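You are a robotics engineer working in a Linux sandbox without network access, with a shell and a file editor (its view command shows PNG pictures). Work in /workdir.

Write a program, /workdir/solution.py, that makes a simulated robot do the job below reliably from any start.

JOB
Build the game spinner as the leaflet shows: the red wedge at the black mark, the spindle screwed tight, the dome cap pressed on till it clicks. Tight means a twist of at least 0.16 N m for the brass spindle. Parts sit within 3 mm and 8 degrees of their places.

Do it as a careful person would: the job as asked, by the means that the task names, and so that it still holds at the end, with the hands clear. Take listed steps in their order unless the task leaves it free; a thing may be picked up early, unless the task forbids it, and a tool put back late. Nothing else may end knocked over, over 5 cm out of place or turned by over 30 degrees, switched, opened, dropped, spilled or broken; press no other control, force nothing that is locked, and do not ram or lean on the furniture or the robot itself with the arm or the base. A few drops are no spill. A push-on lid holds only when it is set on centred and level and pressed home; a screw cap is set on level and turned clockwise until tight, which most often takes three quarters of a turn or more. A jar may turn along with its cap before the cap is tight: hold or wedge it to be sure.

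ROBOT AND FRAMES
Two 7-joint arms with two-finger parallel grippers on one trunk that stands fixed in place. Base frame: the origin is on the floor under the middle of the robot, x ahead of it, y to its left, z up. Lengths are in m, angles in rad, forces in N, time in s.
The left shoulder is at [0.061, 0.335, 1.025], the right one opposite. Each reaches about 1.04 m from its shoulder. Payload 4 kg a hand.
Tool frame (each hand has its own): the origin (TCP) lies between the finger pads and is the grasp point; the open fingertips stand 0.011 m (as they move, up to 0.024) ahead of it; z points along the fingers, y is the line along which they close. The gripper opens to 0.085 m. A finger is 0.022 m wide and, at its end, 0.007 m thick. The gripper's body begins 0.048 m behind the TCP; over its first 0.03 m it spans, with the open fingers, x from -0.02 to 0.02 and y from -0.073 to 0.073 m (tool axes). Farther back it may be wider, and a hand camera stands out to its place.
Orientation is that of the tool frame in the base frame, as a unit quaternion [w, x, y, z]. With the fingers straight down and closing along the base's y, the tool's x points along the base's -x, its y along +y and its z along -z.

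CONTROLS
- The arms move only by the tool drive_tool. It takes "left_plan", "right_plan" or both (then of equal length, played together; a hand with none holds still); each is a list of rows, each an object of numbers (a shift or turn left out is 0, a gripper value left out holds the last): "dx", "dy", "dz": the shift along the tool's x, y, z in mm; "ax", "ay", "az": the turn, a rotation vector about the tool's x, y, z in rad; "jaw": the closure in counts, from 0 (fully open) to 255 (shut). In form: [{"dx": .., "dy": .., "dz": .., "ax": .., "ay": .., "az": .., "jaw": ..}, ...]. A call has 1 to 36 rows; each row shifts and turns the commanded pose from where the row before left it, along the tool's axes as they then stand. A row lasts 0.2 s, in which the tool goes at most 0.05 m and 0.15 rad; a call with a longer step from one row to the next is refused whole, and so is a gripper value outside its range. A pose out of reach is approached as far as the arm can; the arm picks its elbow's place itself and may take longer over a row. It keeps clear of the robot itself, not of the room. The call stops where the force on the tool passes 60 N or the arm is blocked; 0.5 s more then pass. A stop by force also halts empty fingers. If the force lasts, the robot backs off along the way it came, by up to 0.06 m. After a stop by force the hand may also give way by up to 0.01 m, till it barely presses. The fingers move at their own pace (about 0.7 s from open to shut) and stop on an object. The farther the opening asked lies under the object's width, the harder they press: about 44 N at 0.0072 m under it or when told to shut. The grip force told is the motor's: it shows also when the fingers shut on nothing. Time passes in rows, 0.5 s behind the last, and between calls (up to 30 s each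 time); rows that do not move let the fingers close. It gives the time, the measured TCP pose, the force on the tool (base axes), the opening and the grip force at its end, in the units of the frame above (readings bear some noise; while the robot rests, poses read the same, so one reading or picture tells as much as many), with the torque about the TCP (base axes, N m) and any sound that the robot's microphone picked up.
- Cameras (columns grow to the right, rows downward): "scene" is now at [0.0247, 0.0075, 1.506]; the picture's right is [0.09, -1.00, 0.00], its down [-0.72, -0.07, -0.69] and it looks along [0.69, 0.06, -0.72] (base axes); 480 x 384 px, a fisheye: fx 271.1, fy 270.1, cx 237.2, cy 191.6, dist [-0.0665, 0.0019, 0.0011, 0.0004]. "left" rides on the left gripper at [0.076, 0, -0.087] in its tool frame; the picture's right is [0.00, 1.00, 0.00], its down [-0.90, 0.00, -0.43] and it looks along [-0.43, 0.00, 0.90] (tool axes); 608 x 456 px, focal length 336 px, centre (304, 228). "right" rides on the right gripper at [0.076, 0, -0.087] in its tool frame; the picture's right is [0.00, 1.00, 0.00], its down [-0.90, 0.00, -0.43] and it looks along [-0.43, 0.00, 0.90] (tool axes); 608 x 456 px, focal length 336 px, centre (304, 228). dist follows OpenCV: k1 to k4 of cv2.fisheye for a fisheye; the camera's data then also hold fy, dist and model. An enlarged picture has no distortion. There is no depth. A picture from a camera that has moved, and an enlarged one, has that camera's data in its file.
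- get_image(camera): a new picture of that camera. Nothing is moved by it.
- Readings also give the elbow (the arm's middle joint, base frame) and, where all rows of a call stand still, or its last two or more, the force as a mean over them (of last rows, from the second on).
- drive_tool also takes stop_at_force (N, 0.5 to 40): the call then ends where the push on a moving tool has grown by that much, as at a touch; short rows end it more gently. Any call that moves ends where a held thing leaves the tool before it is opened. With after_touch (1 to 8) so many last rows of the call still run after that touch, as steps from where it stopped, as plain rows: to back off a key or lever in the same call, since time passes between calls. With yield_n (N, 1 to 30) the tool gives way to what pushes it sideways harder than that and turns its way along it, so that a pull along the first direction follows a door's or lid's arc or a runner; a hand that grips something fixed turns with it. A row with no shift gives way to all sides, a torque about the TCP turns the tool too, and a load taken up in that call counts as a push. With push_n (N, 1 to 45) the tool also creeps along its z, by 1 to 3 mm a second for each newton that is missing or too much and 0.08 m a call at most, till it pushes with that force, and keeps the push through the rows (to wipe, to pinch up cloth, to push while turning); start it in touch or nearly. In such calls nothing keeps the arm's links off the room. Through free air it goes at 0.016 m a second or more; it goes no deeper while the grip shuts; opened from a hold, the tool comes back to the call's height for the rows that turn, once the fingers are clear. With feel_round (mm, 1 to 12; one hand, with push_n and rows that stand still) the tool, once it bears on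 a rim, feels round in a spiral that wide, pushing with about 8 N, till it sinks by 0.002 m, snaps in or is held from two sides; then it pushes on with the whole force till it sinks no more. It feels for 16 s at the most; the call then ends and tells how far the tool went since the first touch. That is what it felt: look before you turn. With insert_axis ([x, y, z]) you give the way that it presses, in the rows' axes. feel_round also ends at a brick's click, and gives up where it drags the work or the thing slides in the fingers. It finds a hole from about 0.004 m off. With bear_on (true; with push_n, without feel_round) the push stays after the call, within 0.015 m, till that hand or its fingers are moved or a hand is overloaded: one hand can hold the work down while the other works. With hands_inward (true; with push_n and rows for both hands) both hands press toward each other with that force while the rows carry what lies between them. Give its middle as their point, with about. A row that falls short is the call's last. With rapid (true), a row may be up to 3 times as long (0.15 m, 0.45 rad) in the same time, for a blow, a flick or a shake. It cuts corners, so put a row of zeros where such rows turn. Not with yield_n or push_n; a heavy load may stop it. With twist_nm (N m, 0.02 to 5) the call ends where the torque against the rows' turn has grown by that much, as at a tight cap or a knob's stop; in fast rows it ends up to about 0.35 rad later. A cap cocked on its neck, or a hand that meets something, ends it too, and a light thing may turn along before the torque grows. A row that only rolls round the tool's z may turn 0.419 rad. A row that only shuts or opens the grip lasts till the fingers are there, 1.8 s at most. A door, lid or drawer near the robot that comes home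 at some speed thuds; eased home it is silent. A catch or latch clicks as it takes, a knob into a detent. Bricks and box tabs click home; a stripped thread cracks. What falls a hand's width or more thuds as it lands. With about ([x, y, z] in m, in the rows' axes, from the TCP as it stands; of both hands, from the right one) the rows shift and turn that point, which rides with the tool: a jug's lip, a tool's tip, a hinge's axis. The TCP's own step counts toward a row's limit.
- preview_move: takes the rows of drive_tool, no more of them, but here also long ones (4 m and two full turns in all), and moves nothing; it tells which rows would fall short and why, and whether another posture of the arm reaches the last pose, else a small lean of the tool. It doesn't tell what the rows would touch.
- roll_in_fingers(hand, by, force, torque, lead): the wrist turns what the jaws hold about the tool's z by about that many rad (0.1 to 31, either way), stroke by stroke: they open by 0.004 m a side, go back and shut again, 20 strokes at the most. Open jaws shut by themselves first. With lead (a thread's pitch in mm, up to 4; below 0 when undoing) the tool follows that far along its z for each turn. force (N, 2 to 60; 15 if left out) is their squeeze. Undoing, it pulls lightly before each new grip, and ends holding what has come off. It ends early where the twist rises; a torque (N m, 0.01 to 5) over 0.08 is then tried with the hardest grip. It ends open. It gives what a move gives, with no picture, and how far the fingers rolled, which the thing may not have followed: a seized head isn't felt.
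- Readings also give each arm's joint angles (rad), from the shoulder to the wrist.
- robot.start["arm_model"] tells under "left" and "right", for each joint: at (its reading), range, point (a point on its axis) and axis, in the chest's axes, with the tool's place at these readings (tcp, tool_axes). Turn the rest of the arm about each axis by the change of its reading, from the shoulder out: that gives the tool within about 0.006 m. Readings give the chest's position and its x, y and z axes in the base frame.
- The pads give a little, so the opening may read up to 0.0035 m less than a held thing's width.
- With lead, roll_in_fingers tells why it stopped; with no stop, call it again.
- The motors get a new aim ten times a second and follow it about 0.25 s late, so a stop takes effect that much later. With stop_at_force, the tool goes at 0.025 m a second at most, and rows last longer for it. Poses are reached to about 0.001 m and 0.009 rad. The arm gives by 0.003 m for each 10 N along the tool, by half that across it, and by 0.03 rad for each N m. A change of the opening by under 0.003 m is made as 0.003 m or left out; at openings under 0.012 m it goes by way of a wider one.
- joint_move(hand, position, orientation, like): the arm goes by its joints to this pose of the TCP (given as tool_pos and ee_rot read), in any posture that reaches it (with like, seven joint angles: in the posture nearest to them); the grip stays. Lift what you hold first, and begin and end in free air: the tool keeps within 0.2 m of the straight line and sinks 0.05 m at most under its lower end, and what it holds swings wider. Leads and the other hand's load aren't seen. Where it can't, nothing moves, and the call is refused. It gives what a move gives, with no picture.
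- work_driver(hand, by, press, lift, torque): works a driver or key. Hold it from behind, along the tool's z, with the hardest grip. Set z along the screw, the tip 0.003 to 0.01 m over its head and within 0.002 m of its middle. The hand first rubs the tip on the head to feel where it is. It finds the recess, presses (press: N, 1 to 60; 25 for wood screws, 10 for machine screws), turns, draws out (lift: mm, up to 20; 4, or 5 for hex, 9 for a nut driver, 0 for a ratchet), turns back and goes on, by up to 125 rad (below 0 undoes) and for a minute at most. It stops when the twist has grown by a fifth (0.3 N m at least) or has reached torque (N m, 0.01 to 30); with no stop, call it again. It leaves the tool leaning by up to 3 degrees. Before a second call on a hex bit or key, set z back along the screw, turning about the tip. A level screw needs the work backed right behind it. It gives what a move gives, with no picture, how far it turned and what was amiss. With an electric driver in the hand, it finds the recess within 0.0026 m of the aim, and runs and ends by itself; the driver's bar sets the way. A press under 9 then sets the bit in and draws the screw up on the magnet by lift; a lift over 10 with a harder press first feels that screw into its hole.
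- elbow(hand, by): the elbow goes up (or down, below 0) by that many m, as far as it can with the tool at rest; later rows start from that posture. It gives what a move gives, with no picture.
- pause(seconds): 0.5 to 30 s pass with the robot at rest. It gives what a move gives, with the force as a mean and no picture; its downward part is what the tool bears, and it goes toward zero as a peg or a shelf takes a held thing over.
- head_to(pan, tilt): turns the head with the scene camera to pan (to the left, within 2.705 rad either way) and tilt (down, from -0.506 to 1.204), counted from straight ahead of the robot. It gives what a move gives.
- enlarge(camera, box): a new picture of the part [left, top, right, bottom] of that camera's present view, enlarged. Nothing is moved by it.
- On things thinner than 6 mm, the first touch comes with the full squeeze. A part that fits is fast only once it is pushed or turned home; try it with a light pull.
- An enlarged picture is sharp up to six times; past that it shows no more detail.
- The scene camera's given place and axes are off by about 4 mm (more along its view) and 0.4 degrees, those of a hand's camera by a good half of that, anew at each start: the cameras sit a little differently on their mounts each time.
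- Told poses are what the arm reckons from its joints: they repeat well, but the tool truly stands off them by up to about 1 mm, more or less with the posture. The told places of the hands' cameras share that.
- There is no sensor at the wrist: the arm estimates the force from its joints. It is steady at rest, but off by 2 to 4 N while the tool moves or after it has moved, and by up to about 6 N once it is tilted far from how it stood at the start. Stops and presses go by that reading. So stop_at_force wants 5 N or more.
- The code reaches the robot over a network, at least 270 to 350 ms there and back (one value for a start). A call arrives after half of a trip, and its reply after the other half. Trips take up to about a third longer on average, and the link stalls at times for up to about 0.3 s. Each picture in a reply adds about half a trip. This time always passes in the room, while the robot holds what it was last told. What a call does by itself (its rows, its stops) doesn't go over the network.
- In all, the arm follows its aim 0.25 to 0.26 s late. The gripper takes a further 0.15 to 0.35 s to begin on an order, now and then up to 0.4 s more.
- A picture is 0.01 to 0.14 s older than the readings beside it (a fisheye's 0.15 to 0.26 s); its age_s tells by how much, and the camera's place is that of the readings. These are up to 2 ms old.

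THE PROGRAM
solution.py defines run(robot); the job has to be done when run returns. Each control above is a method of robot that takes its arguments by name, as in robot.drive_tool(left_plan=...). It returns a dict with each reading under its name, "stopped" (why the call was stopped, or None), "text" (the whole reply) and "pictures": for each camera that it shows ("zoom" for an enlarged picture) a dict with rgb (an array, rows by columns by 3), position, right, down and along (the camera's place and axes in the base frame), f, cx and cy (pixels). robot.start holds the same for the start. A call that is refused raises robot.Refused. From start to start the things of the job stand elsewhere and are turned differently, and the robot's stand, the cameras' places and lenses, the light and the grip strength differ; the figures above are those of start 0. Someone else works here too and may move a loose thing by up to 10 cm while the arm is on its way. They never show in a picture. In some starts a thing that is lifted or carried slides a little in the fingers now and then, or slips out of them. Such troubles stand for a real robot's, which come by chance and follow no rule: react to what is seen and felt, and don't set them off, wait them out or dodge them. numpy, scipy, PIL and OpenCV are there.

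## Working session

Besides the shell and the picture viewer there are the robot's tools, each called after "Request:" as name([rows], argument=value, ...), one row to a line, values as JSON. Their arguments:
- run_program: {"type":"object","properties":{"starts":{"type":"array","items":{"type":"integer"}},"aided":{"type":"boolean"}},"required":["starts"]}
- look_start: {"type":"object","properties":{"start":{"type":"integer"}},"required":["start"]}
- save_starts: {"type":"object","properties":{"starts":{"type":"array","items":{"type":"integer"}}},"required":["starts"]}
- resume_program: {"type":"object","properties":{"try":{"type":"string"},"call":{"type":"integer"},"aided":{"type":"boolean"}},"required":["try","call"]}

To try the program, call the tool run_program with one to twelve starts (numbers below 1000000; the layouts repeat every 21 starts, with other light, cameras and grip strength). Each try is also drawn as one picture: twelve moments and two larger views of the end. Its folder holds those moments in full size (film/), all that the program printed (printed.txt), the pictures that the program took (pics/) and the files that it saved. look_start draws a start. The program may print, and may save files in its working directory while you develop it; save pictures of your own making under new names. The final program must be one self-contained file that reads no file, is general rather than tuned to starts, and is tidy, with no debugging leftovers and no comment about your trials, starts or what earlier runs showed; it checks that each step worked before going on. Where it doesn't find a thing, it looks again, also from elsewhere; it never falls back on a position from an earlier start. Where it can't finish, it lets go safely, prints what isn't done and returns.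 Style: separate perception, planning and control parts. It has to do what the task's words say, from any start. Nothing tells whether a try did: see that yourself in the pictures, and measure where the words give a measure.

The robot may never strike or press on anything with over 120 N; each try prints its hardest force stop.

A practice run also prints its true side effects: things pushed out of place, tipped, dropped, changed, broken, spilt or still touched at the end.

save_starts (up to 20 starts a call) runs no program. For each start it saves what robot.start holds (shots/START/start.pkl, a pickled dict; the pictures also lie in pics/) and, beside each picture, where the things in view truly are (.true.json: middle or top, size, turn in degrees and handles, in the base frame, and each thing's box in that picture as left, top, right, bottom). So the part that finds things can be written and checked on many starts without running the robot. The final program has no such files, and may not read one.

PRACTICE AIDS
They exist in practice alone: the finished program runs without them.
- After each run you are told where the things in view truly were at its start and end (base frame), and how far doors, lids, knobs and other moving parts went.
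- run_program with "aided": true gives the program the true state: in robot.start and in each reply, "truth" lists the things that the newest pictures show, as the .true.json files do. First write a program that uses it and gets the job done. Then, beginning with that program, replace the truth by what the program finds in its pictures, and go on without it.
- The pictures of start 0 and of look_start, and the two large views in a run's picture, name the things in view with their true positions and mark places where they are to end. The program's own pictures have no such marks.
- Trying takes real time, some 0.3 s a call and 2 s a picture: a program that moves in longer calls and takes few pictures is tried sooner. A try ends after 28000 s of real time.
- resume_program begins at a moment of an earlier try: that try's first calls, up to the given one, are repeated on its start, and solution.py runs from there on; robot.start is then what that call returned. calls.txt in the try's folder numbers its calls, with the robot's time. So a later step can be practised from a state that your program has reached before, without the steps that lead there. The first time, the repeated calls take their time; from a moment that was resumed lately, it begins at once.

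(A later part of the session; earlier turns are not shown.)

View /workdir/dev/m.png

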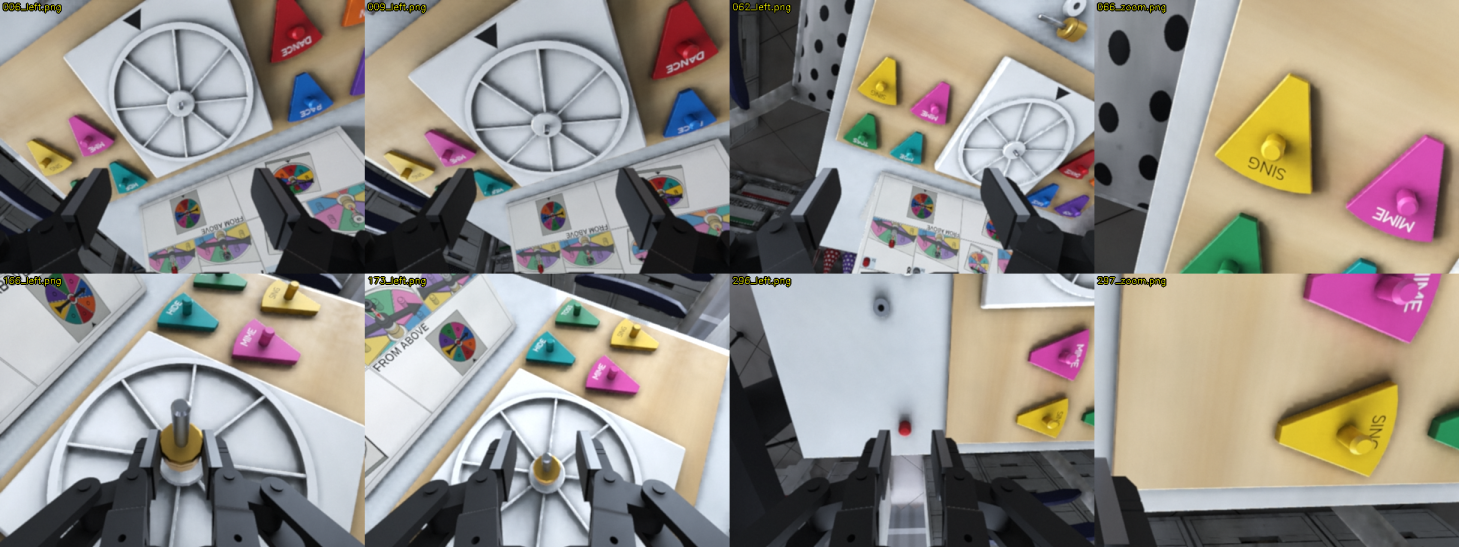

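```bash
cd /workdir; md5sum solution.py dev/final_v2.py; wc -l dev/src/*; cat dev/src/e_find.py
```

```text
961f0229c9ee4eca5624c2cc2febfbbb  solution.py
961f0229c9ee4eca5624c2cc2febfbbb  dev/final_v2.py
   90 dev/src/a_head.py
  121 dev/src/b_shapes.py
  100 dev/src/c_parts.py
  160 dev/src/d_fit.py
  386 dev/src/e_find.py
  235 dev/src/f_plan.py
   95 dev/src/k_kin.py
  128 dev/src/m_arm.py
   49 dev/src/m_arm0.py
  420 dev/src/p_job.py
 1784 total


# --------------------------------------------------------------------------------------
# Perception: what is known of the table, and the search for the base and the parts
# --------------------------------------------------------------------------------------

BORNE_OUT = 0.45    # the least support at which a fit is believed
BEYOND_DOUBT = 0.7  # the support at which the search for a part ends


class Scene:
    """The base, the board under it, the parts fitted so far and the loose ones as last seen."""

    def __init__(self, base):
        self.base = self.board = base
        self.loose, self.fitted = {}, []

    def seat(self, part):
        return self.base @ part.seat

    def target(self, part):
        """Where the part should be now: a loose one has yet to be screwed or pressed home."""
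        return self.seat(part).shifted(0 if part in self.fitted else part.travel * Z)

    def sits(self, part, pose):
        """Whether the pose is well within what the job allows, between the target and the seat."""
        seat_pose, target = self.seat(part), self.target(part)
        miss = pose(part.shape.middle) - seat_pose(part.shape.middle)
        miss -= np.clip(miss[2], 0, target.p[2] - seat_pose.p[2]) * Z
        tilt = min(pose.tilt, np.pi - pose.tilt) if part.kind == "ring" else pose.tilt
        return np.linalg.norm(miss) < 2 * MM and tilt < 0.05 and (part.is_round or between(pose.x, seat_pose.x) < 0.07)

    def things(self, but=None):
        places = {**self.loose, **{part: self.seat(part) for part in self.fitted}}
        return [(part.shape, pose) for part, pose in places.items() if part is not but]

    def surroundings(self, part):
        return self.things(part) + [(BASE, self.base)]

    @staticmethod
    def over(shape, pose, point):
        local = pose.inverse()(point)
        return bool(np.all(((shape.low < local) & (local < shape.high))[:2]))

    def ground(self, point):
        for shape, pose, top in ((BASE, self.base, POCKET_FLOOR), (BOARD, self.board, BOARD_TOP)):
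            if self.over(shape, pose, point):
                return pose.p[2] + top
        return self.board.p[2] + TABLE_TOP

    def resting(self, part, axes, point):
        """The part, turned as `axes` say, with its middle over `point` and its lowest corner on the ground."""
        lowest = (part.shape.corners @ axes[2]).min()
        return Pose(flat(point - axes @ part.shape.middle) + (self.ground(point) - lowest) * Z, axes)

    def in_work_area(self, points):
        x, y, _ = self.board.inverse()(points).T
        behind = np.where(np.abs(y) < LEAFLET_ROOM.high[1], 0.04, 0.12)
        return (-0.56 < x) & (x < BOARD.high[0] + behind) & (np.abs(y) < BOARD.high[1] + 0.12)


def best_of(fits):
    """The best of these fits, each a (merit, pose)."""
    return max(fits, key=lambda fit: fit[0])


def grid(count, cell):
    steps = np.arange(-count, count + 1) * cell
    return steps[None, :, None] * X + steps[:, None, None] * Y


def chart(view, centre, count, cell, part=None):
    """The picture redrawn on the level through `centre`: its edge directions, and the part's colour."""
    pixels = np.float32(view.project(centre + grid(count, cell)))
    smooth = cv2.GaussianBlur(view.tone, (0, 0), max(0.3, 0.4 * cell / view.pixel_size(centre)))
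    tones = cv2.remap(smooth, pixels, None, cv2.INTER_LINEAR, borderMode=cv2.BORDER_REPLICATE)
    clear = cv2.remap(view.clear, pixels, None, cv2.INTER_LINEAR)
    gx, gy = (cv2.Sobel(tones, -1, *order, scale=1 / 8) for order in ((1, 0), (0, 1)))
    xx, xy, yy = (gx * gx).sum(2), (gx * gy).sum(2), (gy * gy).sum(2)
    edges = np.dstack([yy - xx, -2 * xy]) * (clear / (xx + yy + 0.018 ** 2))[..., None]
    return cv2.GaussianBlur(edges, (0, 0), 1.0), clear * (coloured_like(part, tones) if part else 1)


def slide_over(view, shape, poses, reach, part=None):
    """Slides each pose up to `reach` over the level. Gives a map of merits for each, and the map's shifts."""
    centre = np.mean([pose(shape.middle) for pose in poses], axis=0)
    cell = np.clip(max(0.8 * view.pixel_size(centre), shape.radius / 40), 0.4 * MM, 2 * MM)
    span, slide = int(1.25 * shape.radius / cell) + 2, int(reach / cell)
    edges, colour = chart(view, centre, span + slide, cell, part)

    def response(layer, points, values):
        columns, rows, _ = np.clip(np.round((points - centre) / cell).astype(int) + span, 0, 2 * span).T
        template = np.zeros((2 * span + 1, 2 * span + 1) + layer.shape[2:], np.float32)
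        np.add.at(template, (rows, columns), values)
        return cv2.matchTemplate(layer, template, cv2.TM_CCORR)

    def merits(pose):
        index = shape.seen_edges(pose.inverse()(view.camera.p))
        points, ahead = (view.cast(pose(shape.points[index] + k * shape.extents[index]), centre[2]) for k in (0, 1))
        along = (ahead - points) @ [1, 1j, 0]
        doubled = along ** 2 / (np.abs(along) + 1e-9)
        lengthwise = (doubled * doubled.sum().conjugate()).real > 0
        groups = (lengthwise, ~lengthwise) if part and part.is_round else (slice(None),)
        merit = np.min([response(edges, points[group], doubled[group, None].view(float) / np.abs(doubled[group]).sum())
                        for group in groups], axis=0)
        if part:
            body = view.cast(pose(shape.body), centre[2])
            merit *= np.minimum(response(colour, body, 1 / len(body)) / 0.7, 1)
        return merit

    return np.array([merits(pose) for pose in poses]), grid(slide, cell)


def search(view, shape, poses, reach, part=None):
    """Each of the poses where it fits best within `reach`: (merit, pose), the best first."""
    maps, shifts = slide_over(view, shape, poses, reach, part)
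    return sorted(((merits.max(), pose.shifted(shifts.reshape(-1, 3)[merits.argmax()]))
                   for merits, pose in zip(maps, poses)), key=lambda hit: -hit[0])


@lru_cache(maxsize=None)
def ways_to_lie(kind):
    """Orientations in which a part of this kind can come to rest."""
    if kind in ("wedge", "arrow"):
        return [turn(yaw * Z) for yaw in np.radians(np.arange(0, 360, 6))]
    tilts, step = {"ring": ((22, 45, 68, 90), 24), "cap": ((25, 50, 75, 90, 115, 145, 180), 26),
                   "spindle": ((70, 90, 105), 9)}[kind]
    return [np.eye(3)] + [turn(yaw * Z) @ turn(tilt * Y) for tilt in np.radians(tilts) for yaw in np.linspace(
        0, 2 * np.pi, max(1, round(360 * np.sin(tilt) / step)), endpoint=False)]


def resting_poses(scene, part, point):
    return [scene.resting(part, axes, point) for axes in ways_to_lie(part.kind)]


def sightings(view, scene, part, on_base, tile=0.08):
    """Points in a wide picture at which the part may lie, the likeliest first."""
    like = cv2.erode(np.uint8(coloured_like(part, view.tone) * view.clear), np.ones((3, 3)))
    contrast = cv2.morphologyEx(view.tone, cv2.MORPH_GRADIENT, np.ones((7, 7))).max(2)
    points = view.on_level(1.0 * np.argwhere(like * (contrast > 0.12))[:, ::-1], scene.board.p[2] + BOARD_TOP)
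    tiles, counts = np.unique(np.round(points[scene.in_work_area(points)] / tile), axis=0, return_counts=True)
    others, hits = scene.things(part), []
    for centre in tile * tiles[counts > 8]:
        poses = resting_poses(scene, part, centre)
        maps, shifts = slide_over(view, part.shape, poses, 0.55 * tile, part)
        best = maps.max(0)
        for row, column in np.argwhere((best > 0.15) & (best == cv2.dilate(best, np.ones((15, 15))))):
            pose = poses[maps[:, row, column].argmax()].shifted(shifts[row, column])
            hits.append((best[row, column], pose))
    places = []
    for merit, pose in sorted(hits, key=lambda hit: -hit[0]):
        point = pose(part.shape.middle)
        if (len(places) < 14 and scene.in_work_area(point) and (on_base or not scene.over(BASE, scene.base, point))
                and all(np.linalg.norm(point - other) > 0.015 for _, other in places)
                and view.shows(pose(part.shape.body), others).mean() > 0.3):
            places.append((merit + recognise(view, scene, part, point, 0.008)[0], point))
    return [point for _, point in sorted(places, key=lambda place: -place[0])]


def shows_bore(part, pose, eye):
    """From 0 where a ring is seen edge-on, as any pair of corners may look, to 1 where its bore is plain."""
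    return np.clip(abs(unit(eye - pose(part.shape.middle)) @ pose.z) / 0.2 - 1, 0, 1) if part.kind == "ring" else 1.0


def fit_loose(views, scene, part, start):
    """Fits a pose near `start`; a part that stands flat on the ground is taken to do so exactly."""
    others = scene.surroundings(part)

    def rated(pose):
        in_sight = min(view.shows(pose(part.shape.corners)).mean() for view in views)
        bore = max(shows_bore(part, pose, view.camera.p) for view in views)
        merit = min(support(view, part, pose, others) for view in views)
        return merit * min(1, in_sight / 0.8) * (0.62 + 0.38 * bore), pose

    best = rated(refine(views, part.shape, start, (3, 3, 5, 0.2, 0.2, 0.1), others))
    pose = best[1]
    if pose.tilt < 0.2 or (part.kind == "ring" and pose.tilt > np.pi - 0.2):
        point = views[-1].cast(pose(part.shape.middle), scene.ground(pose(part.shape.middle)) + part.shape.middle[2])
        start = scene.resting(part, turn(pose.yaw * Z), point)
        merit, pose = rated(refine(views, part.shape, start, (2, 2, 0.5, 0, 0, 0.05), others, (1.5, 0.8, 0.4)))
        if merit > best[0] - 0.06:
            return merit, pose
    return best


def recognise(view, scene, part, point, reach=0.02):
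    """The best borne-out pose of the part within `reach` of the line of sight to `point`: (merit, pose)."""
    for _ in range(2):
        point = view.cast(point, scene.ground(point) + 8 * MM)
    hits = search(view, part.shape, resting_poses(scene, part, point), reach, part)
    fits = [fit_loose([view], scene, part, pose) for merit, pose in hits[:4] if merit > max(0.15, 0.8 * hits[0][0])]
    return max(fits, key=lambda fit: fit[0] + 0.05 * (fit[1].tilt < 1e-3), default=(0.0, None))


@lru_cache(maxsize=None)
def ways_to_lean():
    """Orientations from flat to a little past standing on edge."""
    turns = np.float32(Rotation.random(16000, np.random.default_rng(0)).as_matrix())
    return turns[turns[:, 2, 2] > -0.25]


def colour_patch(view, part, point):
    """The convex outline, in pixels, of the part's colour around the point; None where there is none."""
    like = cv2.morphologyEx(np.uint8(coloured_like(part, view.tone) * view.clear), cv2.MORPH_OPEN, np.ones((5, 5)))
    _, labels, stats, middles = cv2.connectedComponentsWithStats(like)
    near = np.linalg.norm(middles[1:] - view.project(point), axis=1) < part.shape.radius / view.pixel_size(point)
    areas = near * stats[1:, cv2.CC_STAT_AREA]
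    if not areas.any():
        return None
    pixels = np.argwhere(np.isin(labels, 1 + np.flatnonzero(areas > 0.2 * areas.max())))[:, ::-1]
    return np.float32(cv2.convexHull(np.int32(pixels))[:, 0])


def calipers(pixels):
    """The middle of a convex outline, and how far it reaches from there in 24 directions."""
    directions = np.float32(circle(1, count=24)[:, :2])
    reaches = np.stack([(pixels @ direction).max(-1) for direction in directions], axis=-1)
    middle = reaches @ directions / 12
    return middle, reaches - middle @ directions.T


def leaning_poses(view, part, patch, height):
    """Poses, about that high, in which the part would have the outline of the patch."""
    middle, reaches = calipers(patch)
    corners = (part.shape.corners - part.shape.middle) @ np.swapaxes(ways_to_lean(), 1, 2)
    middles, models = calipers(np.float32(view.project(view.on_level(middle, height) + corners)))
    scales = reaches.mean() / models.mean(1)
    misfits = np.abs(scales[:, None] * models - reaches).mean(1) / reaches.mean() + 0.5 * (scales - 1) ** 2
    poses = []
    for index in np.argsort(misfits)[:150]:
        axes = np.float64(ways_to_lean()[index])
        if len(poses) < 12 and all(np.trace(axes.T @ pose.R) < 2.92 for pose in poses):
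            sight = view.on_level(middle - scales[index] * (middles[index] - middle), height) - view.camera.p
            poses.append(Pose(view.camera.p + sight / scales[index] - axes @ part.shape.middle, axes))
    return poses


def propped_poses(part, pose):
    """The pose with one side or another raised, as by the edge of the base."""
    corners = pose(part.shape.corners)
    return [pose.turned(turn(angle * np.cross(side, Z)), corners[np.argmin(corners @ side)])
            for side in (pose.x, -pose.x, pose.y, -pose.y) for angle in (0.13, 0.26)]


def recognise_fallen(view, scene, part, point):
    """Like `recognise`, but allows that a wedge or the arrow leans on something."""
    merit, pose = best = recognise(view, scene, part, point)
    if part.is_round or merit > BEYOND_DOUBT:
        return best
    patch = colour_patch(view, part, point)
    starts = propped_poses(part, pose) if pose else []
    starts += [] if patch is None else leaning_poses(view, part, patch, scene.base.p[2] + 5 * MM)
    starts = [refine([view], part.shape, start, (3, 3, 6, 0.15, 0.15, 0.15), reaches=(6, 4)) for start in starts]
    return best_of([best] + [fit_loose([view], scene, part, start) for start in starts if start.z[2] > -0.25])


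def fit_pair(first, second, scene, part, pose):
    """Fits two views together, from the likeliest depths along the first one's line of sight."""
    sight = unit(pose(part.shape.middle) - first.camera.p)
    others = scene.surroundings(part)
    starts = [pose.shifted(depth * sight) for depth in np.arange(-20, 21, 4) * MM]
    starts = [refine([second], part.shape, start, (1, 1, 1, 0, 0, 0), others, (1.5, 0.6)) for start in starts]
    starts = sorted(starts, key=lambda start: -support(second, part, start, others))[:2]
    starts.append(recognise_fallen(second, scene, part, pose(part.shape.middle))[1] or pose)
    return best_of(fit_loose([first, second], scene, part, start) for start in starts)


def is_grounded(scene, part, pose):
    """Whether the part at this pose touches something, and sinks into neither table nor board."""
    ground = [(TABLE, scene.board), (BOARD, scene.board)]
    return (keeps_off(part.shape, pose, ground, -3 * MM)
            and not keeps_off(part.shape, pose, ground + scene.surroundings(part), 3 * MM))


def fit_seated(view, scene, part):
    """Fits the part at or near its seat: (merit, pose)."""
    others = scene.surroundings(part)
    spread = (0.4, 0.4, 3, 0.02, 0.02, 0) if part.is_round else (1, 1, 2, 0.04, 0.04, 0.05)
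    pose = refine([view], part.shape, scene.target(part), spread, others)
    return support(view, part, pose, others), pose


def fit_again(view, scene, part, pose):
    """The part's pose in a fresh picture, if it is still about where it was; else None."""
    others = scene.surroundings(part)
    spread = 3, 3, 0.3, 0.005, 0.005, 0 if part.is_round and pose.tilt < 0.1 else 0.04
    pose = refine([view], part.shape, pose, spread, others)
    return pose if support(view, part, pose, others) > BORNE_OUT else None


def find_arrow(view, scene):
    """The fitted arrow's pose, however it has spun on its pin; None if it is not seen."""
    poses = [scene.seat(ARROW) @ Pose(R=axes) for axes in ways_to_lie(ARROW.kind)]
    fits = (fit_again(view, scene, ARROW, pose) for _, pose in search(view, ARROW.shape, poses, 3 * MM, ARROW)[:4])
    return next(filter(None, fits), None)


def fit_held(view, part, held):
    """The part's pose in the tool's frame, which may have changed from `held`; None if it is not seen."""
    def rated(handicap, twist, shift):
        start = held.turned(turn(twist), held(part.grip_point)).shifted(shift * MM)
        spread = 1.5, 0.3, 1 if handicap > 0.05 else 0.4, 0.008, 0.05, 0 if part.is_round else 0.05
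        pose = refine([view], part.shape, view.tool @ start, spread, axes=view.tool.R)
        return edge_support(view, part.shape, pose) - handicap, view.tool.inverse() @ pose

    spins = [0] if part.is_round else np.arange(-4, 5) * 0.06
    fits = [rated(0.1 * abs(spin), spin * held.z, 0 * Z) for spin in spins]
    if max(merit for merit, _ in fits) < 0.7:
        fits += [rated(0.08, pitch * Y + spin * held.z, shift) for pitch in (0, 0.12, -0.12, 0.3, -0.3, 0.5, -0.5)
                 for spin in (spins if pitch == 0 else [0]) for shift in (0 * Z, 4 * Z, 8 * Z, -2.5 * Z, 4 * X, -4 * X)]
    merit, pose = best_of(fits)
    return pose if merit > 0.35 else None


def fit_base(view, scene, hidden_by=()):
    """The base's pose in a fresh picture, if it is still about where it was; else None."""
    others = scene.things() + list(hidden_by)
    pose = refine([view], BASE, scene.base, (2, 2, 0.2, 0, 0, 0.006), others, (2.5, 1.2, 0.6))
    return pose if edge_support(view, BASE, pose, others, 0.1) > 0.5 else None


def find_wheel(view, heights, near=None):
    """The wheel's middle at the best of these heights, anywhere in the picture or close to `near`."""
    hits = [search(view, BASE, [Pose(view.on_level(view.centre, z) if near is None else view.cast(near, z))],
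                   0.4 if near is None else 0.03)[0] for z in heights]
    merit, pose = best_of(hits)
    return pose.p if merit > 0.25 else None


def find_mark(view, hub):
    """The base's pose, from the black mark on the white plate; None where the mark is not seen."""
    probes = np.concatenate([(MARK + MARK.mean(0)) / 2, [(-112, 14, 0), (-112, -14, 0), (-119, 20, 0), (-119, -20, 0)]])
    yaws = np.radians(np.arange(360))
    spots = np.array([Pose(hub, turn(yaw * Z))(probes * MM) for yaw in yaws])
    brightness = view.sample(view.project(spots)).max(2)
    shown = view.shows(spots.reshape(-1, 3)).reshape(len(yaws), -1).all(1)
    contrast = shown * (brightness[:, 3:].min(1) - brightness[:, :3].mean(1))
    if contrast.max() < 0.25:
        return None
    return Pose(hub, turn(np.angle(np.exp(1j * yaws) @ (contrast > 0.8 * contrast.max())) * Z))


def find_wheel_and_mark(view, heights, near=None):
    """The base's pose, whichever way it is turned; None where the wheel or its mark is not seen."""
    hub = find_wheel(view, heights, near)
    base = None if hub is None else find_mark(view, hub)
    return base and refine([view], BASE, base, (3, 3, 3 if len(heights) > 1 else 0.2, 0, 0, 0.03))


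def white_balance(view, base):
    """Channel gains that make the base's white plate grey."""
    spots = base(circle(88, count=90) * MM)
    white = np.median(view.sample(view.project(spots[view.shows(spots)])), axis=0)
    return white.mean() / white


def calibrate(views, base):
    """The camera's true mount and the base's pose, from views of the base from several sides."""
    spread = np.array([3 * MM] * 3 + [0.005] * 3 + [10 * MM] * 3 + [0.05])

    def placed(values):
        step = values * spread
        return CAMERA_MOUNT @ Pose(step[:3], turn(step[3:6])), Pose(base.p + step[6:9], turn(step[9] * Z) @ base.R)

    def residuals(values):
        mount, pose = placed(values)
        return np.concatenate([outline.misses(pose, outline.view.tool @ mount) for outline in wheels]
                              + [outline.misses(Pose(), mount) for outline in fingertips])

    wheels, fingertips, values = [], [], np.zeros(10)
    for view in views:
        hub = find_wheel(view, base.p[2] + np.array([-8, -4, 0, 4, 8]) * MM, base.p)
        if hub is not None:
            seen = refine([view], BASE, Pose(hub, base.R), (3, 3, 3, 0.004, 0.004, 0.03))
            wheels.append(Outline(view, BASE, seen).match(1 * MM))
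    for slack in (20, 6, 2) if wheels else ():
        values = solve(lambda v: residuals(v) / slack, values, np.concatenate([outline.weights for outline in wheels]))
    for reach in (3, 2, 1.2, 0.8):
        mount, pose = placed(values)
        for view in views:
            view.camera = view.tool @ mount
        wheels = [Outline(view, BASE, pose).match(reach * MM) for view in views]
        fingertips = [Outline(view, OPEN_FINGERTIPS, view.tool).match(reach * MM) for view in views]
        values = solve(residuals, values, np.concatenate([outline.weights for outline in wheels]
                                                         + [8 * outline.weights for outline in fingertips]))
    return placed(values)
```

```bash
cd /workdir; cat dev/src/p_job.py; cat dev/t18.py; cat dev/t19.py; cat runs/028_start119/printed.txt
```

```text
# --------------------------------------------------------------------------------------
# Control: the job
# --------------------------------------------------------------------------------------

def persist(step, tries, *arguments):
    """Repeats a step until it ends without a setback; the last setback is passed on."""
    for _ in range(tries - 1):
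        try:
            return step(*arguments)
        except Setback as setback:
            print(f"Trying again: {setback}.")
    return step(*arguments)


class Job:
    def __init__(self, robot):
        self.robot = robot
        self.arm = Arm(robot, "left")
        self.camera = Camera(robot, self.arm)
        self.scene = None
        self.load = self.held = None    # the part in the fingers, and its pose in the tool's frame

    # Moving

    def go(self, goal, gape=None):
        """Takes the hand, with what it holds, over everything on the table to the goal."""
        arm = self.arm
        for attempt in range(3):
            if attempt == 2 or arm.bend < 0.1:
                arm.unfold()
            opening = max(arm.opening, gape or 0)
            first, *corners = route(self.scene, arm.aim, goal, arm.roll, opening, self.load, self.held)
            stopped = arm.move(first, step=0.02) if first.p[2] > arm.aim.p[2] + MM else None
            arm.gape = arm.gape if gape is None else gape
            stopped = stopped or arm.move(*corners, goal)
            self.check_load()
            if not stopped and np.linalg.norm(arm.pose.p - goal.p) < 0.01 and between(arm.pose.x, goal.x) < 0.1:
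                return
            arm.rise(0.03)
        raise Setback("the arm did not get to its goal")

    def check_load(self):
        if self.load and abs(self.arm.opening - self.load.width) > 4 * MM:
            part, self.load = self.load, None
            self.scene.loose[part] = self.scene.resting(part, np.eye(3), self.arm.pose.p)
            raise Setback(f"the {part.name} has left the fingers")

    def look_at(self, point, distance, yaw=None, slant=0.3, suits=lambda eye: True):
        yaw = azimuth(-self.arm.pose.x) if yaw is None else yaw
        goal = viewpoint(self.scene, point, distance, yaw, slant, suits)
        if goal is None:
            raise Setback("there is no place to look from")
        self.go(goal)

    # Finding

    def park_other_arm(self):
        other = Arm(self.robot, "right")
        other.drive(sweep(other.aim, Pose([0.4, -0.3, 1.12], other.aim.R), 0.04))

    def find_base(self):
        """Looks for the wheel, from ever new places if need be, then for its mark from above."""
        view = self.camera.wide()
        for x, y in [(0.55, 0.35), (0.55, 0.1), (0.55, 0.6), (0.4, 0.35), (0.6, 0.35)]:
            hub = find_wheel(view, np.arange(0.7, 0.87, 0.012))
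            for yaw in () if hub is None else (-0.5, -1.6):
                goal = viewpoint(Scene(Pose(hub)), hub, 0.3, yaw, 0.35)
                if goal and not self.arm.move(self.arm.aim.shifted(max(0, goal.p[2] - self.arm.aim.p[2]) * Z), goal):
                    view = self.camera.wide()
                    base = find_wheel_and_mark(view, hub[2] + np.arange(-16, 17, 4) * MM, hub)
                    if base:
                        return view, base
            self.arm.move(Pose([*self.arm.aim.p[:2], 1.08], self.arm.aim.R), Pose([x, y, 1.08], tool_axes(-0.4)))
            view = self.camera.wide()
        raise Setback("the spinner's base was not found")

    def set_up(self):
        """Finds the base, and calibrates the camera on it from five sides."""
        view, base = self.find_base()
        self.scene = Scene(base)
        self.camera.balance = white_balance(view, base)
        views = []
        for yaw, slant in ((-0.5, 0.55), (-1.6, 0.25), (-3.1, 0.1), (-4.7, 0.4), (-5.8, 0.25)):
            self.look_at(base.p - 0.03 * heading(yaw), 0.25, yaw, slant)
            views.append(self.camera.wide())
        self.camera.mount, base = calibrate(views, base)
        if np.median([edge_support(view, BASE, base) for view in views]) < 0.6:
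            raise Setback("the views of the base do not agree")
        self.scene = Scene(base)
        self.scene.board = refine(views, BOARD, base, (8, 8, 0, 0, 0, 0.03), [(BASE, base)], (10, 6, 3, 1.5))

    def spot(self, view, part, thorough, ruled_out=()):
        """Looks closer at the places where a wide picture hints at the part. Gives (merit, pose), the best first."""
        finds = []
        points = [point for point in sightings(view, self.scene, part, thorough)
                  if all(np.linalg.norm(flat(point - other)) > 0.015 for other in ruled_out)]
        for point in points[:7 if thorough else 4]:
            close_up = self.camera.close_up(point, part.shape.radius + (0.025 if part.is_round else 0.04))
            finds.append((recognise_fallen if thorough else recognise)(close_up, self.scene, part, point))
            if finds[-1][0] > BEYOND_DOUBT:
                break
        return sorted((find for find in finds if find[0] > BORNE_OUT), key=lambda find: -find[0])

    def tour(self, stations):
        """Gives a wide picture from each of the stations that the arm can get to."""
        for x, y, distance, yaw in stations:
            try:
                self.look_at(self.scene.board([x, y, BOARD_TOP]), distance, yaw, 0.25)
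            except Setback:
                continue
            yield self.camera.wide()

    def survey(self):
        """Notes where the parts lie, so that the hand can keep off them."""
        merits = dict.fromkeys([*WEDGES, ARROW, SPINDLE, CAP, BUSH, COLLAR], 0.0)
        for view in self.tour(STATIONS[:6]):
            for part in merits:
                for merit, pose in self.spot(view, part, False)[:1] if merits[part] < BEYOND_DOUBT else ():
                    if merit > merits[part]:
                        merits[part], self.scene.loose[part] = merit, pose
            if min(merits.values()) > BEYOND_DOUBT:
                break

    def measure(self, part, guess):
        """The part's pose from close by, if it lies about as guessed; else None."""
        scene, point = self.scene, guess(part.shape.middle)
        self.look_at(point, 0.22)
        first = self.camera.close_up(point, part.shape.radius + 0.025)
        merit, pose = best_of([fit_loose([first], scene, part, guess), recognise_fallen(first, scene, part, point)])
        if merit < BORNE_OUT - 0.1:
            return None
        if merit > BEYOND_DOUBT and pose.tilt < 1e-3:
            return pose
        point, first_eye = pose(part.shape.middle), first.camera.p
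        self.look_at(point, 0.22, suits=lambda eye: (
            np.linalg.norm(eye - first_eye) > 0.06 and max(shows_bore(part, pose, e) for e in (eye, first_eye)) > 0.9))
        second = self.camera.close_up(point, part.shape.radius + 0.025)
        merit, pose = fit_pair(first, second, scene, part, pose)
        return pose if merit > BORNE_OUT + 0.05 and is_grounded(scene, part, pose) else None

    def guesses(self, part, ruled_out):
        """Poses that the loose part may have: as last seen, then close to that, then anywhere on the table."""
        last, stations = self.scene.loose.pop(part, None), STATIONS
        if last:
            yield last
            ruled_out.clear()
            x, y, _ = self.scene.board.inverse()(last(part.shape.middle))
            stations = sorted([(x, y, 0.34, None), *STATIONS], key=lambda place: np.hypot(place[0] - x, place[1] - y))
        for view in self.tour(stations):
            yield from (pose for _, pose in self.spot(view, part, True, ruled_out))

    def locate(self, part):
        """The loose part's exact pose."""
        ruled_out = []
        for guess in self.guesses(part, ruled_out):
            with suppress(Setback):
                pose = self.measure(part, guess)
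                if pose:
                    self.scene.loose[part] = pose
                    return pose
            ruled_out.append(guess(part.shape.middle))
        raise Setback(f"the {part.name} was not found")

    def overview(self, turn_by, slant=0.15):
        """A wide picture of the whole wheel, aimed at the top of the finished spinner."""
        self.look_at(self.scene.seat(CAP)(CAP.shape.high * Z), 0.2, azimuth(-self.arm.pose.x) + turn_by, slant)
        return self.camera.wide()

    def find_base_again(self):
        """Takes the base's pose afresh from its wheel and its mark, as it may have been moved or turned."""
        for turn_by in (0, 1.5, 1.5, 1.5):
            base = find_wheel_and_mark(self.overview(turn_by), self.scene.base.p[2:])
            if base:
                self.scene.base = base
                return
        raise Setback("the spinner's base is no longer seen")

    def update_base(self, view):
        hidden_by = [(self.load.shape, view.tool @ self.held)] if self.load else []
        base = fit_base(view, self.scene, hidden_by)
        if base:
            self.scene.base = base
        else:
            self.find_base_again()

    def is_seated(self, part):
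        """Looks from where the hand is whether the part sits in its place."""
        scene = self.scene
        self.update_base(self.camera.wide())
        view = self.camera.close_up(scene.target(part)(part.shape.middle), part.shape.radius + 0.012)
        merit, pose = fit_seated(view, scene, part)
        if merit > BORNE_OUT and part not in scene.fitted:
            scene.loose[part] = pose
        return merit > BORNE_OUT and scene.sits(part, pose)

    # Handling

    def pick(self, part, transfer):
        arm, scene = self.arm, self.scene
        tool = transfer.source @ transfer.held.inverse()
        lift = transfer.source(part.shape.corners)[:, 2].max() - tool(hand(part.gape).corners)[:, 2].min() + 0.014
        self.go(backed_off(tool, lift), part.gape)
        view = self.camera.close_up(transfer.source(part.shape.middle), part.shape.radius + 0.012)
        source = fit_again(view, scene, part, transfer.source)
        if source is None:
            raise Setback(f"the {part.name} is no longer where it was")
        scene.loose[part] = source
        tool = source @ transfer.held.inverse()
        arm.move(backed_off(tool, lift))
        if arm.lower(tool, 8) and arm.pose.p[2] > tool.p[2] + 1.5 * MM:
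            arm.move(backed_off(tool, lift), step=0.01)
            raise Setback(f"the fingers met something on their way down to the {part.name}")
        self.load, self.held = part, centred(part, arm.pose.inverse() @ source)
        arm.sounds = ""
        arm.open_to(0)
        if abs(arm.opening - part.width) > 3 * MM:
            self.load = None
            arm.open_to(part.gape)
            raise Setback(f"the fingers did not close on the {part.name}")
        arm.rise(0.015)
        self.check_load()

    def measure_held(self):
        part = self.load
        view = self.camera.close_up((self.arm.pose @ self.held)(part.shape.middle), part.shape.radius + 0.01)
        held = fit_held(view, part, self.held)
        self.held = held or self.held
        return held is not None

    def release(self):
        part, self.load = self.load, None
        self.scene.loose[part] = self.arm.pose @ self.held
        self.arm.open_to(part.gape)
        tips = self.arm.pose(hand(part.gape).corners)[:, 2].min()
        self.arm.rise(max(0.02, self.scene.loose[part](part.shape.corners)[:, 2].max() - tips + 0.015))

    def insert(self, goal):
        """Lines the held part up over its seat by sight, and lowers it into place."""
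        arm, scene, part = self.arm, self.scene, self.load
        depth = part.entry - part.seat.p[2] - part.travel
        above, slack = (depth + 6 * MM) * Z, max(1.8 * MM, depth / 4) * Z
        self.go((goal @ self.held.inverse()).shifted(above + 4 * MM * Z))
        for _ in range(4):
            if not self.measure_held():
                raise Setback(f"the {part.name} is not seen in the fingers")
            self.update_base(self.camera.wide())
            goal = nearest_turn(part, scene.target(part), goal)
            tool = goal @ self.held.inverse()
            if (ease_of_reach(tool) < -0.1
                    or not keeps_off(hand(part.gape), tool.shifted(slack), obstacles(scene, part), 0)):
                raise Setback(f"the {part.name} has shifted too far in the fingers")
            if np.linalg.norm(flat(tool.p - arm.pose.p)) > 0.01 or between(tool.z, arm.pose.z) > 0.1:
                self.go(tool.shifted(above + 4 * MM * Z))
                continue
            arm.line_up(tool.shifted(above), self.held(flat(part.grip_point)), part.kind == "wedge")
            arm.lower(arm.aim.shifted(-above - 3 * MM * Z))
            if arm.pose.p[2] > tool.p[2] + slack[2]:
                arm.feel_in()
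            self.check_load()
            if arm.pose.p[2] < tool.p[2] + slack[2]:
                return
            arm.rise(tool.p[2] + above[2] + 4 * MM - arm.pose.p[2])
            self.check_load()
        raise Setback(f"the {part.name} does not go into its place")

    def set_down(self, goal=None):
        """Puts the held part on the table, at the goal or at a free spot."""
        arm = self.arm
        goal = goal or place_to_rest(self.scene, self.load, self.held, arm.pose.p)
        if goal is None:
            raise Setback(f"there is no place to put the {self.load.name} down")
        self.go((goal @ self.held.inverse()).shifted(0.015 * Z))
        self.measure_held()
        tool = goal @ self.held.inverse()
        arm.move(tool.shifted(0.012 * Z))
        arm.lower(tool.shifted(-0.01 * Z))
        self.release()

    # The steps of the leaflet

    def bring_to_seat(self, part):
        """Takes the part from wherever it is to its seat, by way of the table if it has to be turned over."""
        for _ in range(4):
            pose = self.locate(part)
            if self.scene.sits(part, pose):
                return
            transfer = plan_transfer(self.scene, part, pose)
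            if transfer is None:
                raise Setback(f"the fingers cannot get at the {part.name}")
            self.pick(part, transfer)
            if transfer.seating:
                self.insert(transfer.goal)
                self.release()
                if self.is_seated(part):
                    return
            else:
                self.set_down(transfer.goal)
        raise Setback(f"the {part.name} does not sit in its place")

    def fit(self, part):
        scene = self.scene
        if self.load:
            self.set_down()
            self.find_base_again()
        if part in scene.fitted:
            scene.fitted.remove(part)
            scene.loose[part] = scene.target(part)
        self.bring_to_seat(part)
        del scene.loose[part]
        scene.fitted.append(part)
        if part is SPINDLE:
            self.tighten_spindle()
        if part is CAP:
            self.press_cap()

    def hover_over_pin(self, height, lift, gape):
        """Brings the upright hand `lift` above a height on the spindle's axis. Gives its pose at that height."""
        axes = max((tool_axes(yaw) for yaw in YAWS), key=lambda axes: (
            round(ease_of_reach(Pose(self.scene.base(height * Z), axes)), 1), axes[:, 0] @ self.arm.pose.x))
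        for _ in range(3):
            self.go(Pose(self.scene.base((height + lift) * Z), axes), gape)
            self.update_base(self.camera.wide())
            tool = Pose(self.scene.base(height * Z), axes)
            if np.linalg.norm(flat(tool.p - self.arm.pose.p)) < 5 * MM:
                self.arm.move(tool.shifted(lift * Z))
                return tool
        raise Setback("the base does not stay in its place")

    def tighten_spindle(self):
        arm = self.arm
        tool = self.hover_over_pin(SPINDLE.seat.p[2] + SPINDLE.travel + 0.03, 0.075, SPINDLE.gape)
        arm.move(tool.shifted(0.03 * Z))
        arm.lower(tool, 8)
        in_a_row = 0
        for _ in range(9):
            in_a_row = in_a_row + 1 if arm.screw(TIGHTENING_TORQUE) else 0
            if in_a_row == 2:
                break
        arm.rise(0.06)
        if in_a_row < 2 or not self.is_seated(SPINDLE):
            raise Setback("the spindle is not screwed down tight")
        self.find_base_again()

    def press_cap(self):
        arm, top = self.arm, CAP.seat.p[2] + CAP.travel + CAP.shape.high[2]
        for force in (20, 32, 45):
            if "snap" not in arm.sounds:
                tool = self.hover_over_pin(top + fingertip_reach(0), 0.02, 0)
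                arm.move(tool.shifted(5 * MM * Z), step=0.01)
                arm.lower(arm.aim.shifted(-9 * MM * Z))
                arm.push(force)
                arm.rise(0.045)
        if "snap" not in arm.sounds:
            raise Setback("the dome cap has not clicked")

    def point_arrow(self):
        """The arrow spins freely, so that fitting the parts above it may have turned it."""
        arm, turn_by = self.arm, 0
        for _ in range(5):
            view = self.overview(turn_by)
            self.update_base(view)
            pose = find_arrow(view, self.scene)
            turn_by = 0 if pose else 1.3
            if pose and between(pose.x, self.scene.seat(ARROW).x) < 0.05:
                return
            if pose:
                way = plan_arrow_swing(self.scene, pose)
                self.go(way[0].shifted(0.035 * Z), ARROW.width)
                if not arm.lower(way[0], 8):
                    arm.open_to(ARROW_SHAFT + 1.5 * MM)
                    arm.drive(way + way[-1:])
                    arm.open_to(ARROW.width)
                arm.rise(0.035)
        raise Setback("the arrow does not point as in the leaflet")

    def inspect(self):
        """Looks from above, then in under the arrow, until every part that shows is seen in its place."""
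        doubtful = [*WEDGES, ARROW, CAP]
        for turn_by, slant in ((0, 0.15), (2, 0.5), (2, 0.5)):
            view = self.overview(turn_by, slant)
            self.update_base(view)
            poses = {part: fit_again(view, self.scene, part, self.scene.seat(part)) for part in doubtful}
            doubtful = [part for part, pose in poses.items() if not (pose and self.scene.sits(part, pose))]
            if not doubtful:
                return
        raise Setback("not seen in its place: " + ", ".join(part.name for part in doubtful))

    def steps(self):
        """What there is to do: (description, action, number of tries, the action's arguments)."""
        verbs = {SPINDLE: "screw in", CAP: "press on"}
        return [("park the right arm", self.park_other_arm, 1), ("find the base", self.set_up, 3),
                ("look over the parts", self.survey, 2),
                *((f"{verbs.get(part, 'fit')} the {part.name}", self.fit, 6, part) for part in LEAFLET_ORDER),
                ("point the arrow", self.point_arrow, 2), ("check the spinner", self.inspect, 2)]

    def withdraw(self):
        """Puts down whatever is still in the fingers, and takes the hand clear."""
        with suppress(Setback):
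            if self.load:
                persist(self.set_down, 2)
        with suppress(Setback):
            if self.load:
                self.arm.lower(self.arm.aim.shifted(-0.35 * Z))
                self.release()
            self.arm.rise(max(0.02, CLEAR_HEIGHT - self.arm.pose.p[2]))


def run(robot):
    job = Job(robot)
    to_do = job.steps()
    try:
        while to_do:
            persist(*to_do[0][1:])
            to_do.pop(0)
    except Setback as setback:
        print(f"Stopped: {setback}. Not done: {', '.join(step[0] for step in to_do)}.")
    finally:
        job.withdraw()
from rl import *
import json
def load(f,op,mount=CAMERA_MOUNT,bal=np.ones(3)):
    j=json.load(open(f[:-4]+'.json')); j={k:(np.array(v) if isinstance(v,list) else v) for k,v in j.items()}; j['rgb']=cv2.imread(f)[:,:,::-1].copy()
    return View(j,op,mount,bal)
def rebuild(d,last=6):
    fs=sorted(glob.glob(d+'/pics/*_left.png'),key=lambda f:int(f.split('/')[-1].split('_')[0]))[1:]
    v0=load(fs[0],0.085); hub=find_wheel(v0,np.arange(0.7,0.87,0.012)); v=load(fs[1],0.085); base=find_wheel_and_mark(v,hub[2]+np.arange(-16,17,4)*MM,hub)
    bal=white_balance(v,base); mount,base=calibrate([load(f,0.085,bal=bal) for f in fs[2:7]],base)
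    sc=Scene(base); sc.fitted=list(LEAFLET_ORDER)
    return sc,[load(f,0.0,mount,bal) for f in fs[-last:]]
if __name__=='__main__':
  sc,vs=rebuild('/workdir/runs/025_start99')
  for v in vs:
    sc.base=fit_base(v,sc) or sc.base; o=[]
    for part in (WEDGES[1],WEDGES[5],WEDGES[0]):
        others=sc.surroundings(part); pose=refine([v],part.shape,sc.seat(part),(3,3,0.3,0.005,0.005,0.04),others)
        body=pose(part.shape.body); body=body[v.shows(body+4*MM*unit(v.camera.p-body),others)]
        o.append('%s e%.2f c%.2f n%d miss%s'%(part.name[:3],edge_support(v,part.shape,pose,others),coloured_like(part,v.sample(v.project(body))).mean(),len(body),((pose(part.shape.middle)-sc.seat(part)(part.shape.middle))*1e3).round(1)))
    print(*o)
from t18 import *
d='/workdir/runs/028_start119'; sc,_=rebuild(d); sc.fitted=[]
key=lambda f:int(f.split('/')[-1].split('_')[0])
fs=sorted(glob.glob(d+'/pics/*_left.png'),key=key)[1:]
bal=white_balance(load(fs[1],0.085),sc.base); mount=_[0].tool.inverse()@_[0].camera
part=WEDGES[1]; R=turn(np.radians(-1)*Z); pose=Pose(np.array([0.689,0.098,0.774])-R@part.shape.middle,R)
if __name__=='__main__':
  print(bal); ims=[];lab=[]; seen=set()
  for f in sorted(glob.glob(d+'/pics/*_left.png')+glob.glob(d+'/pics/*_zoom.png'),key=key)[1:330]:
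    v=load(f,0.026,mount,bal); k=(tuple(v.camera.p.round(2)),'zoom' in f)
    if k in seen or not v.shows(pose(part.shape.corners)).all(): continue
    seen.add(k); p=refine([v],part.shape,pose,(3,3,0.5,0,0,0.05))
    t=v.sample(v.project(p(part.shape.body))); hsv=cv2.cvtColor(t[None],cv2.COLOR_RGB2HSV)[0]
    b=v.sample(v.project(p(np.array([[0.03,0.035,0],[0.03,-0.035,0]])))); hb=cv2.cvtColor(b[None],cv2.COLOR_RGB2HSV)[0]
    print(f.split('/')[-1],'edge %.2f col %.2f'%(edge_support(v,part.shape,p),coloured_like(part,t).mean()),np.median(hsv,0).round(2),'board',hb.mean(0).round(2))
    if len(ims)<8: ims.append(cv2.imread(f)); lab.append(f.split('/')[-1])
  mont(ims,'m.png',4,0.6,lab)
Trying again: the yellow wedge was not found.
Trying again: the yellow wedge was not found.
Trying again: the yellow wedge was not found.
Trying again: the yellow wedge was not found.
Trying again: the yellow wedge was not found.
Stopped: the yellow wedge was not found. Not done: fit the yellow wedge, fit the teal wedge, fit the red wedge, fit the orange wedge, fit the blue wedge, fit the pink wedge, fit the green wedge, fit the bush, fit the arrow, fit the collar, press on the dome cap, point the arrow, check the spinner.
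```

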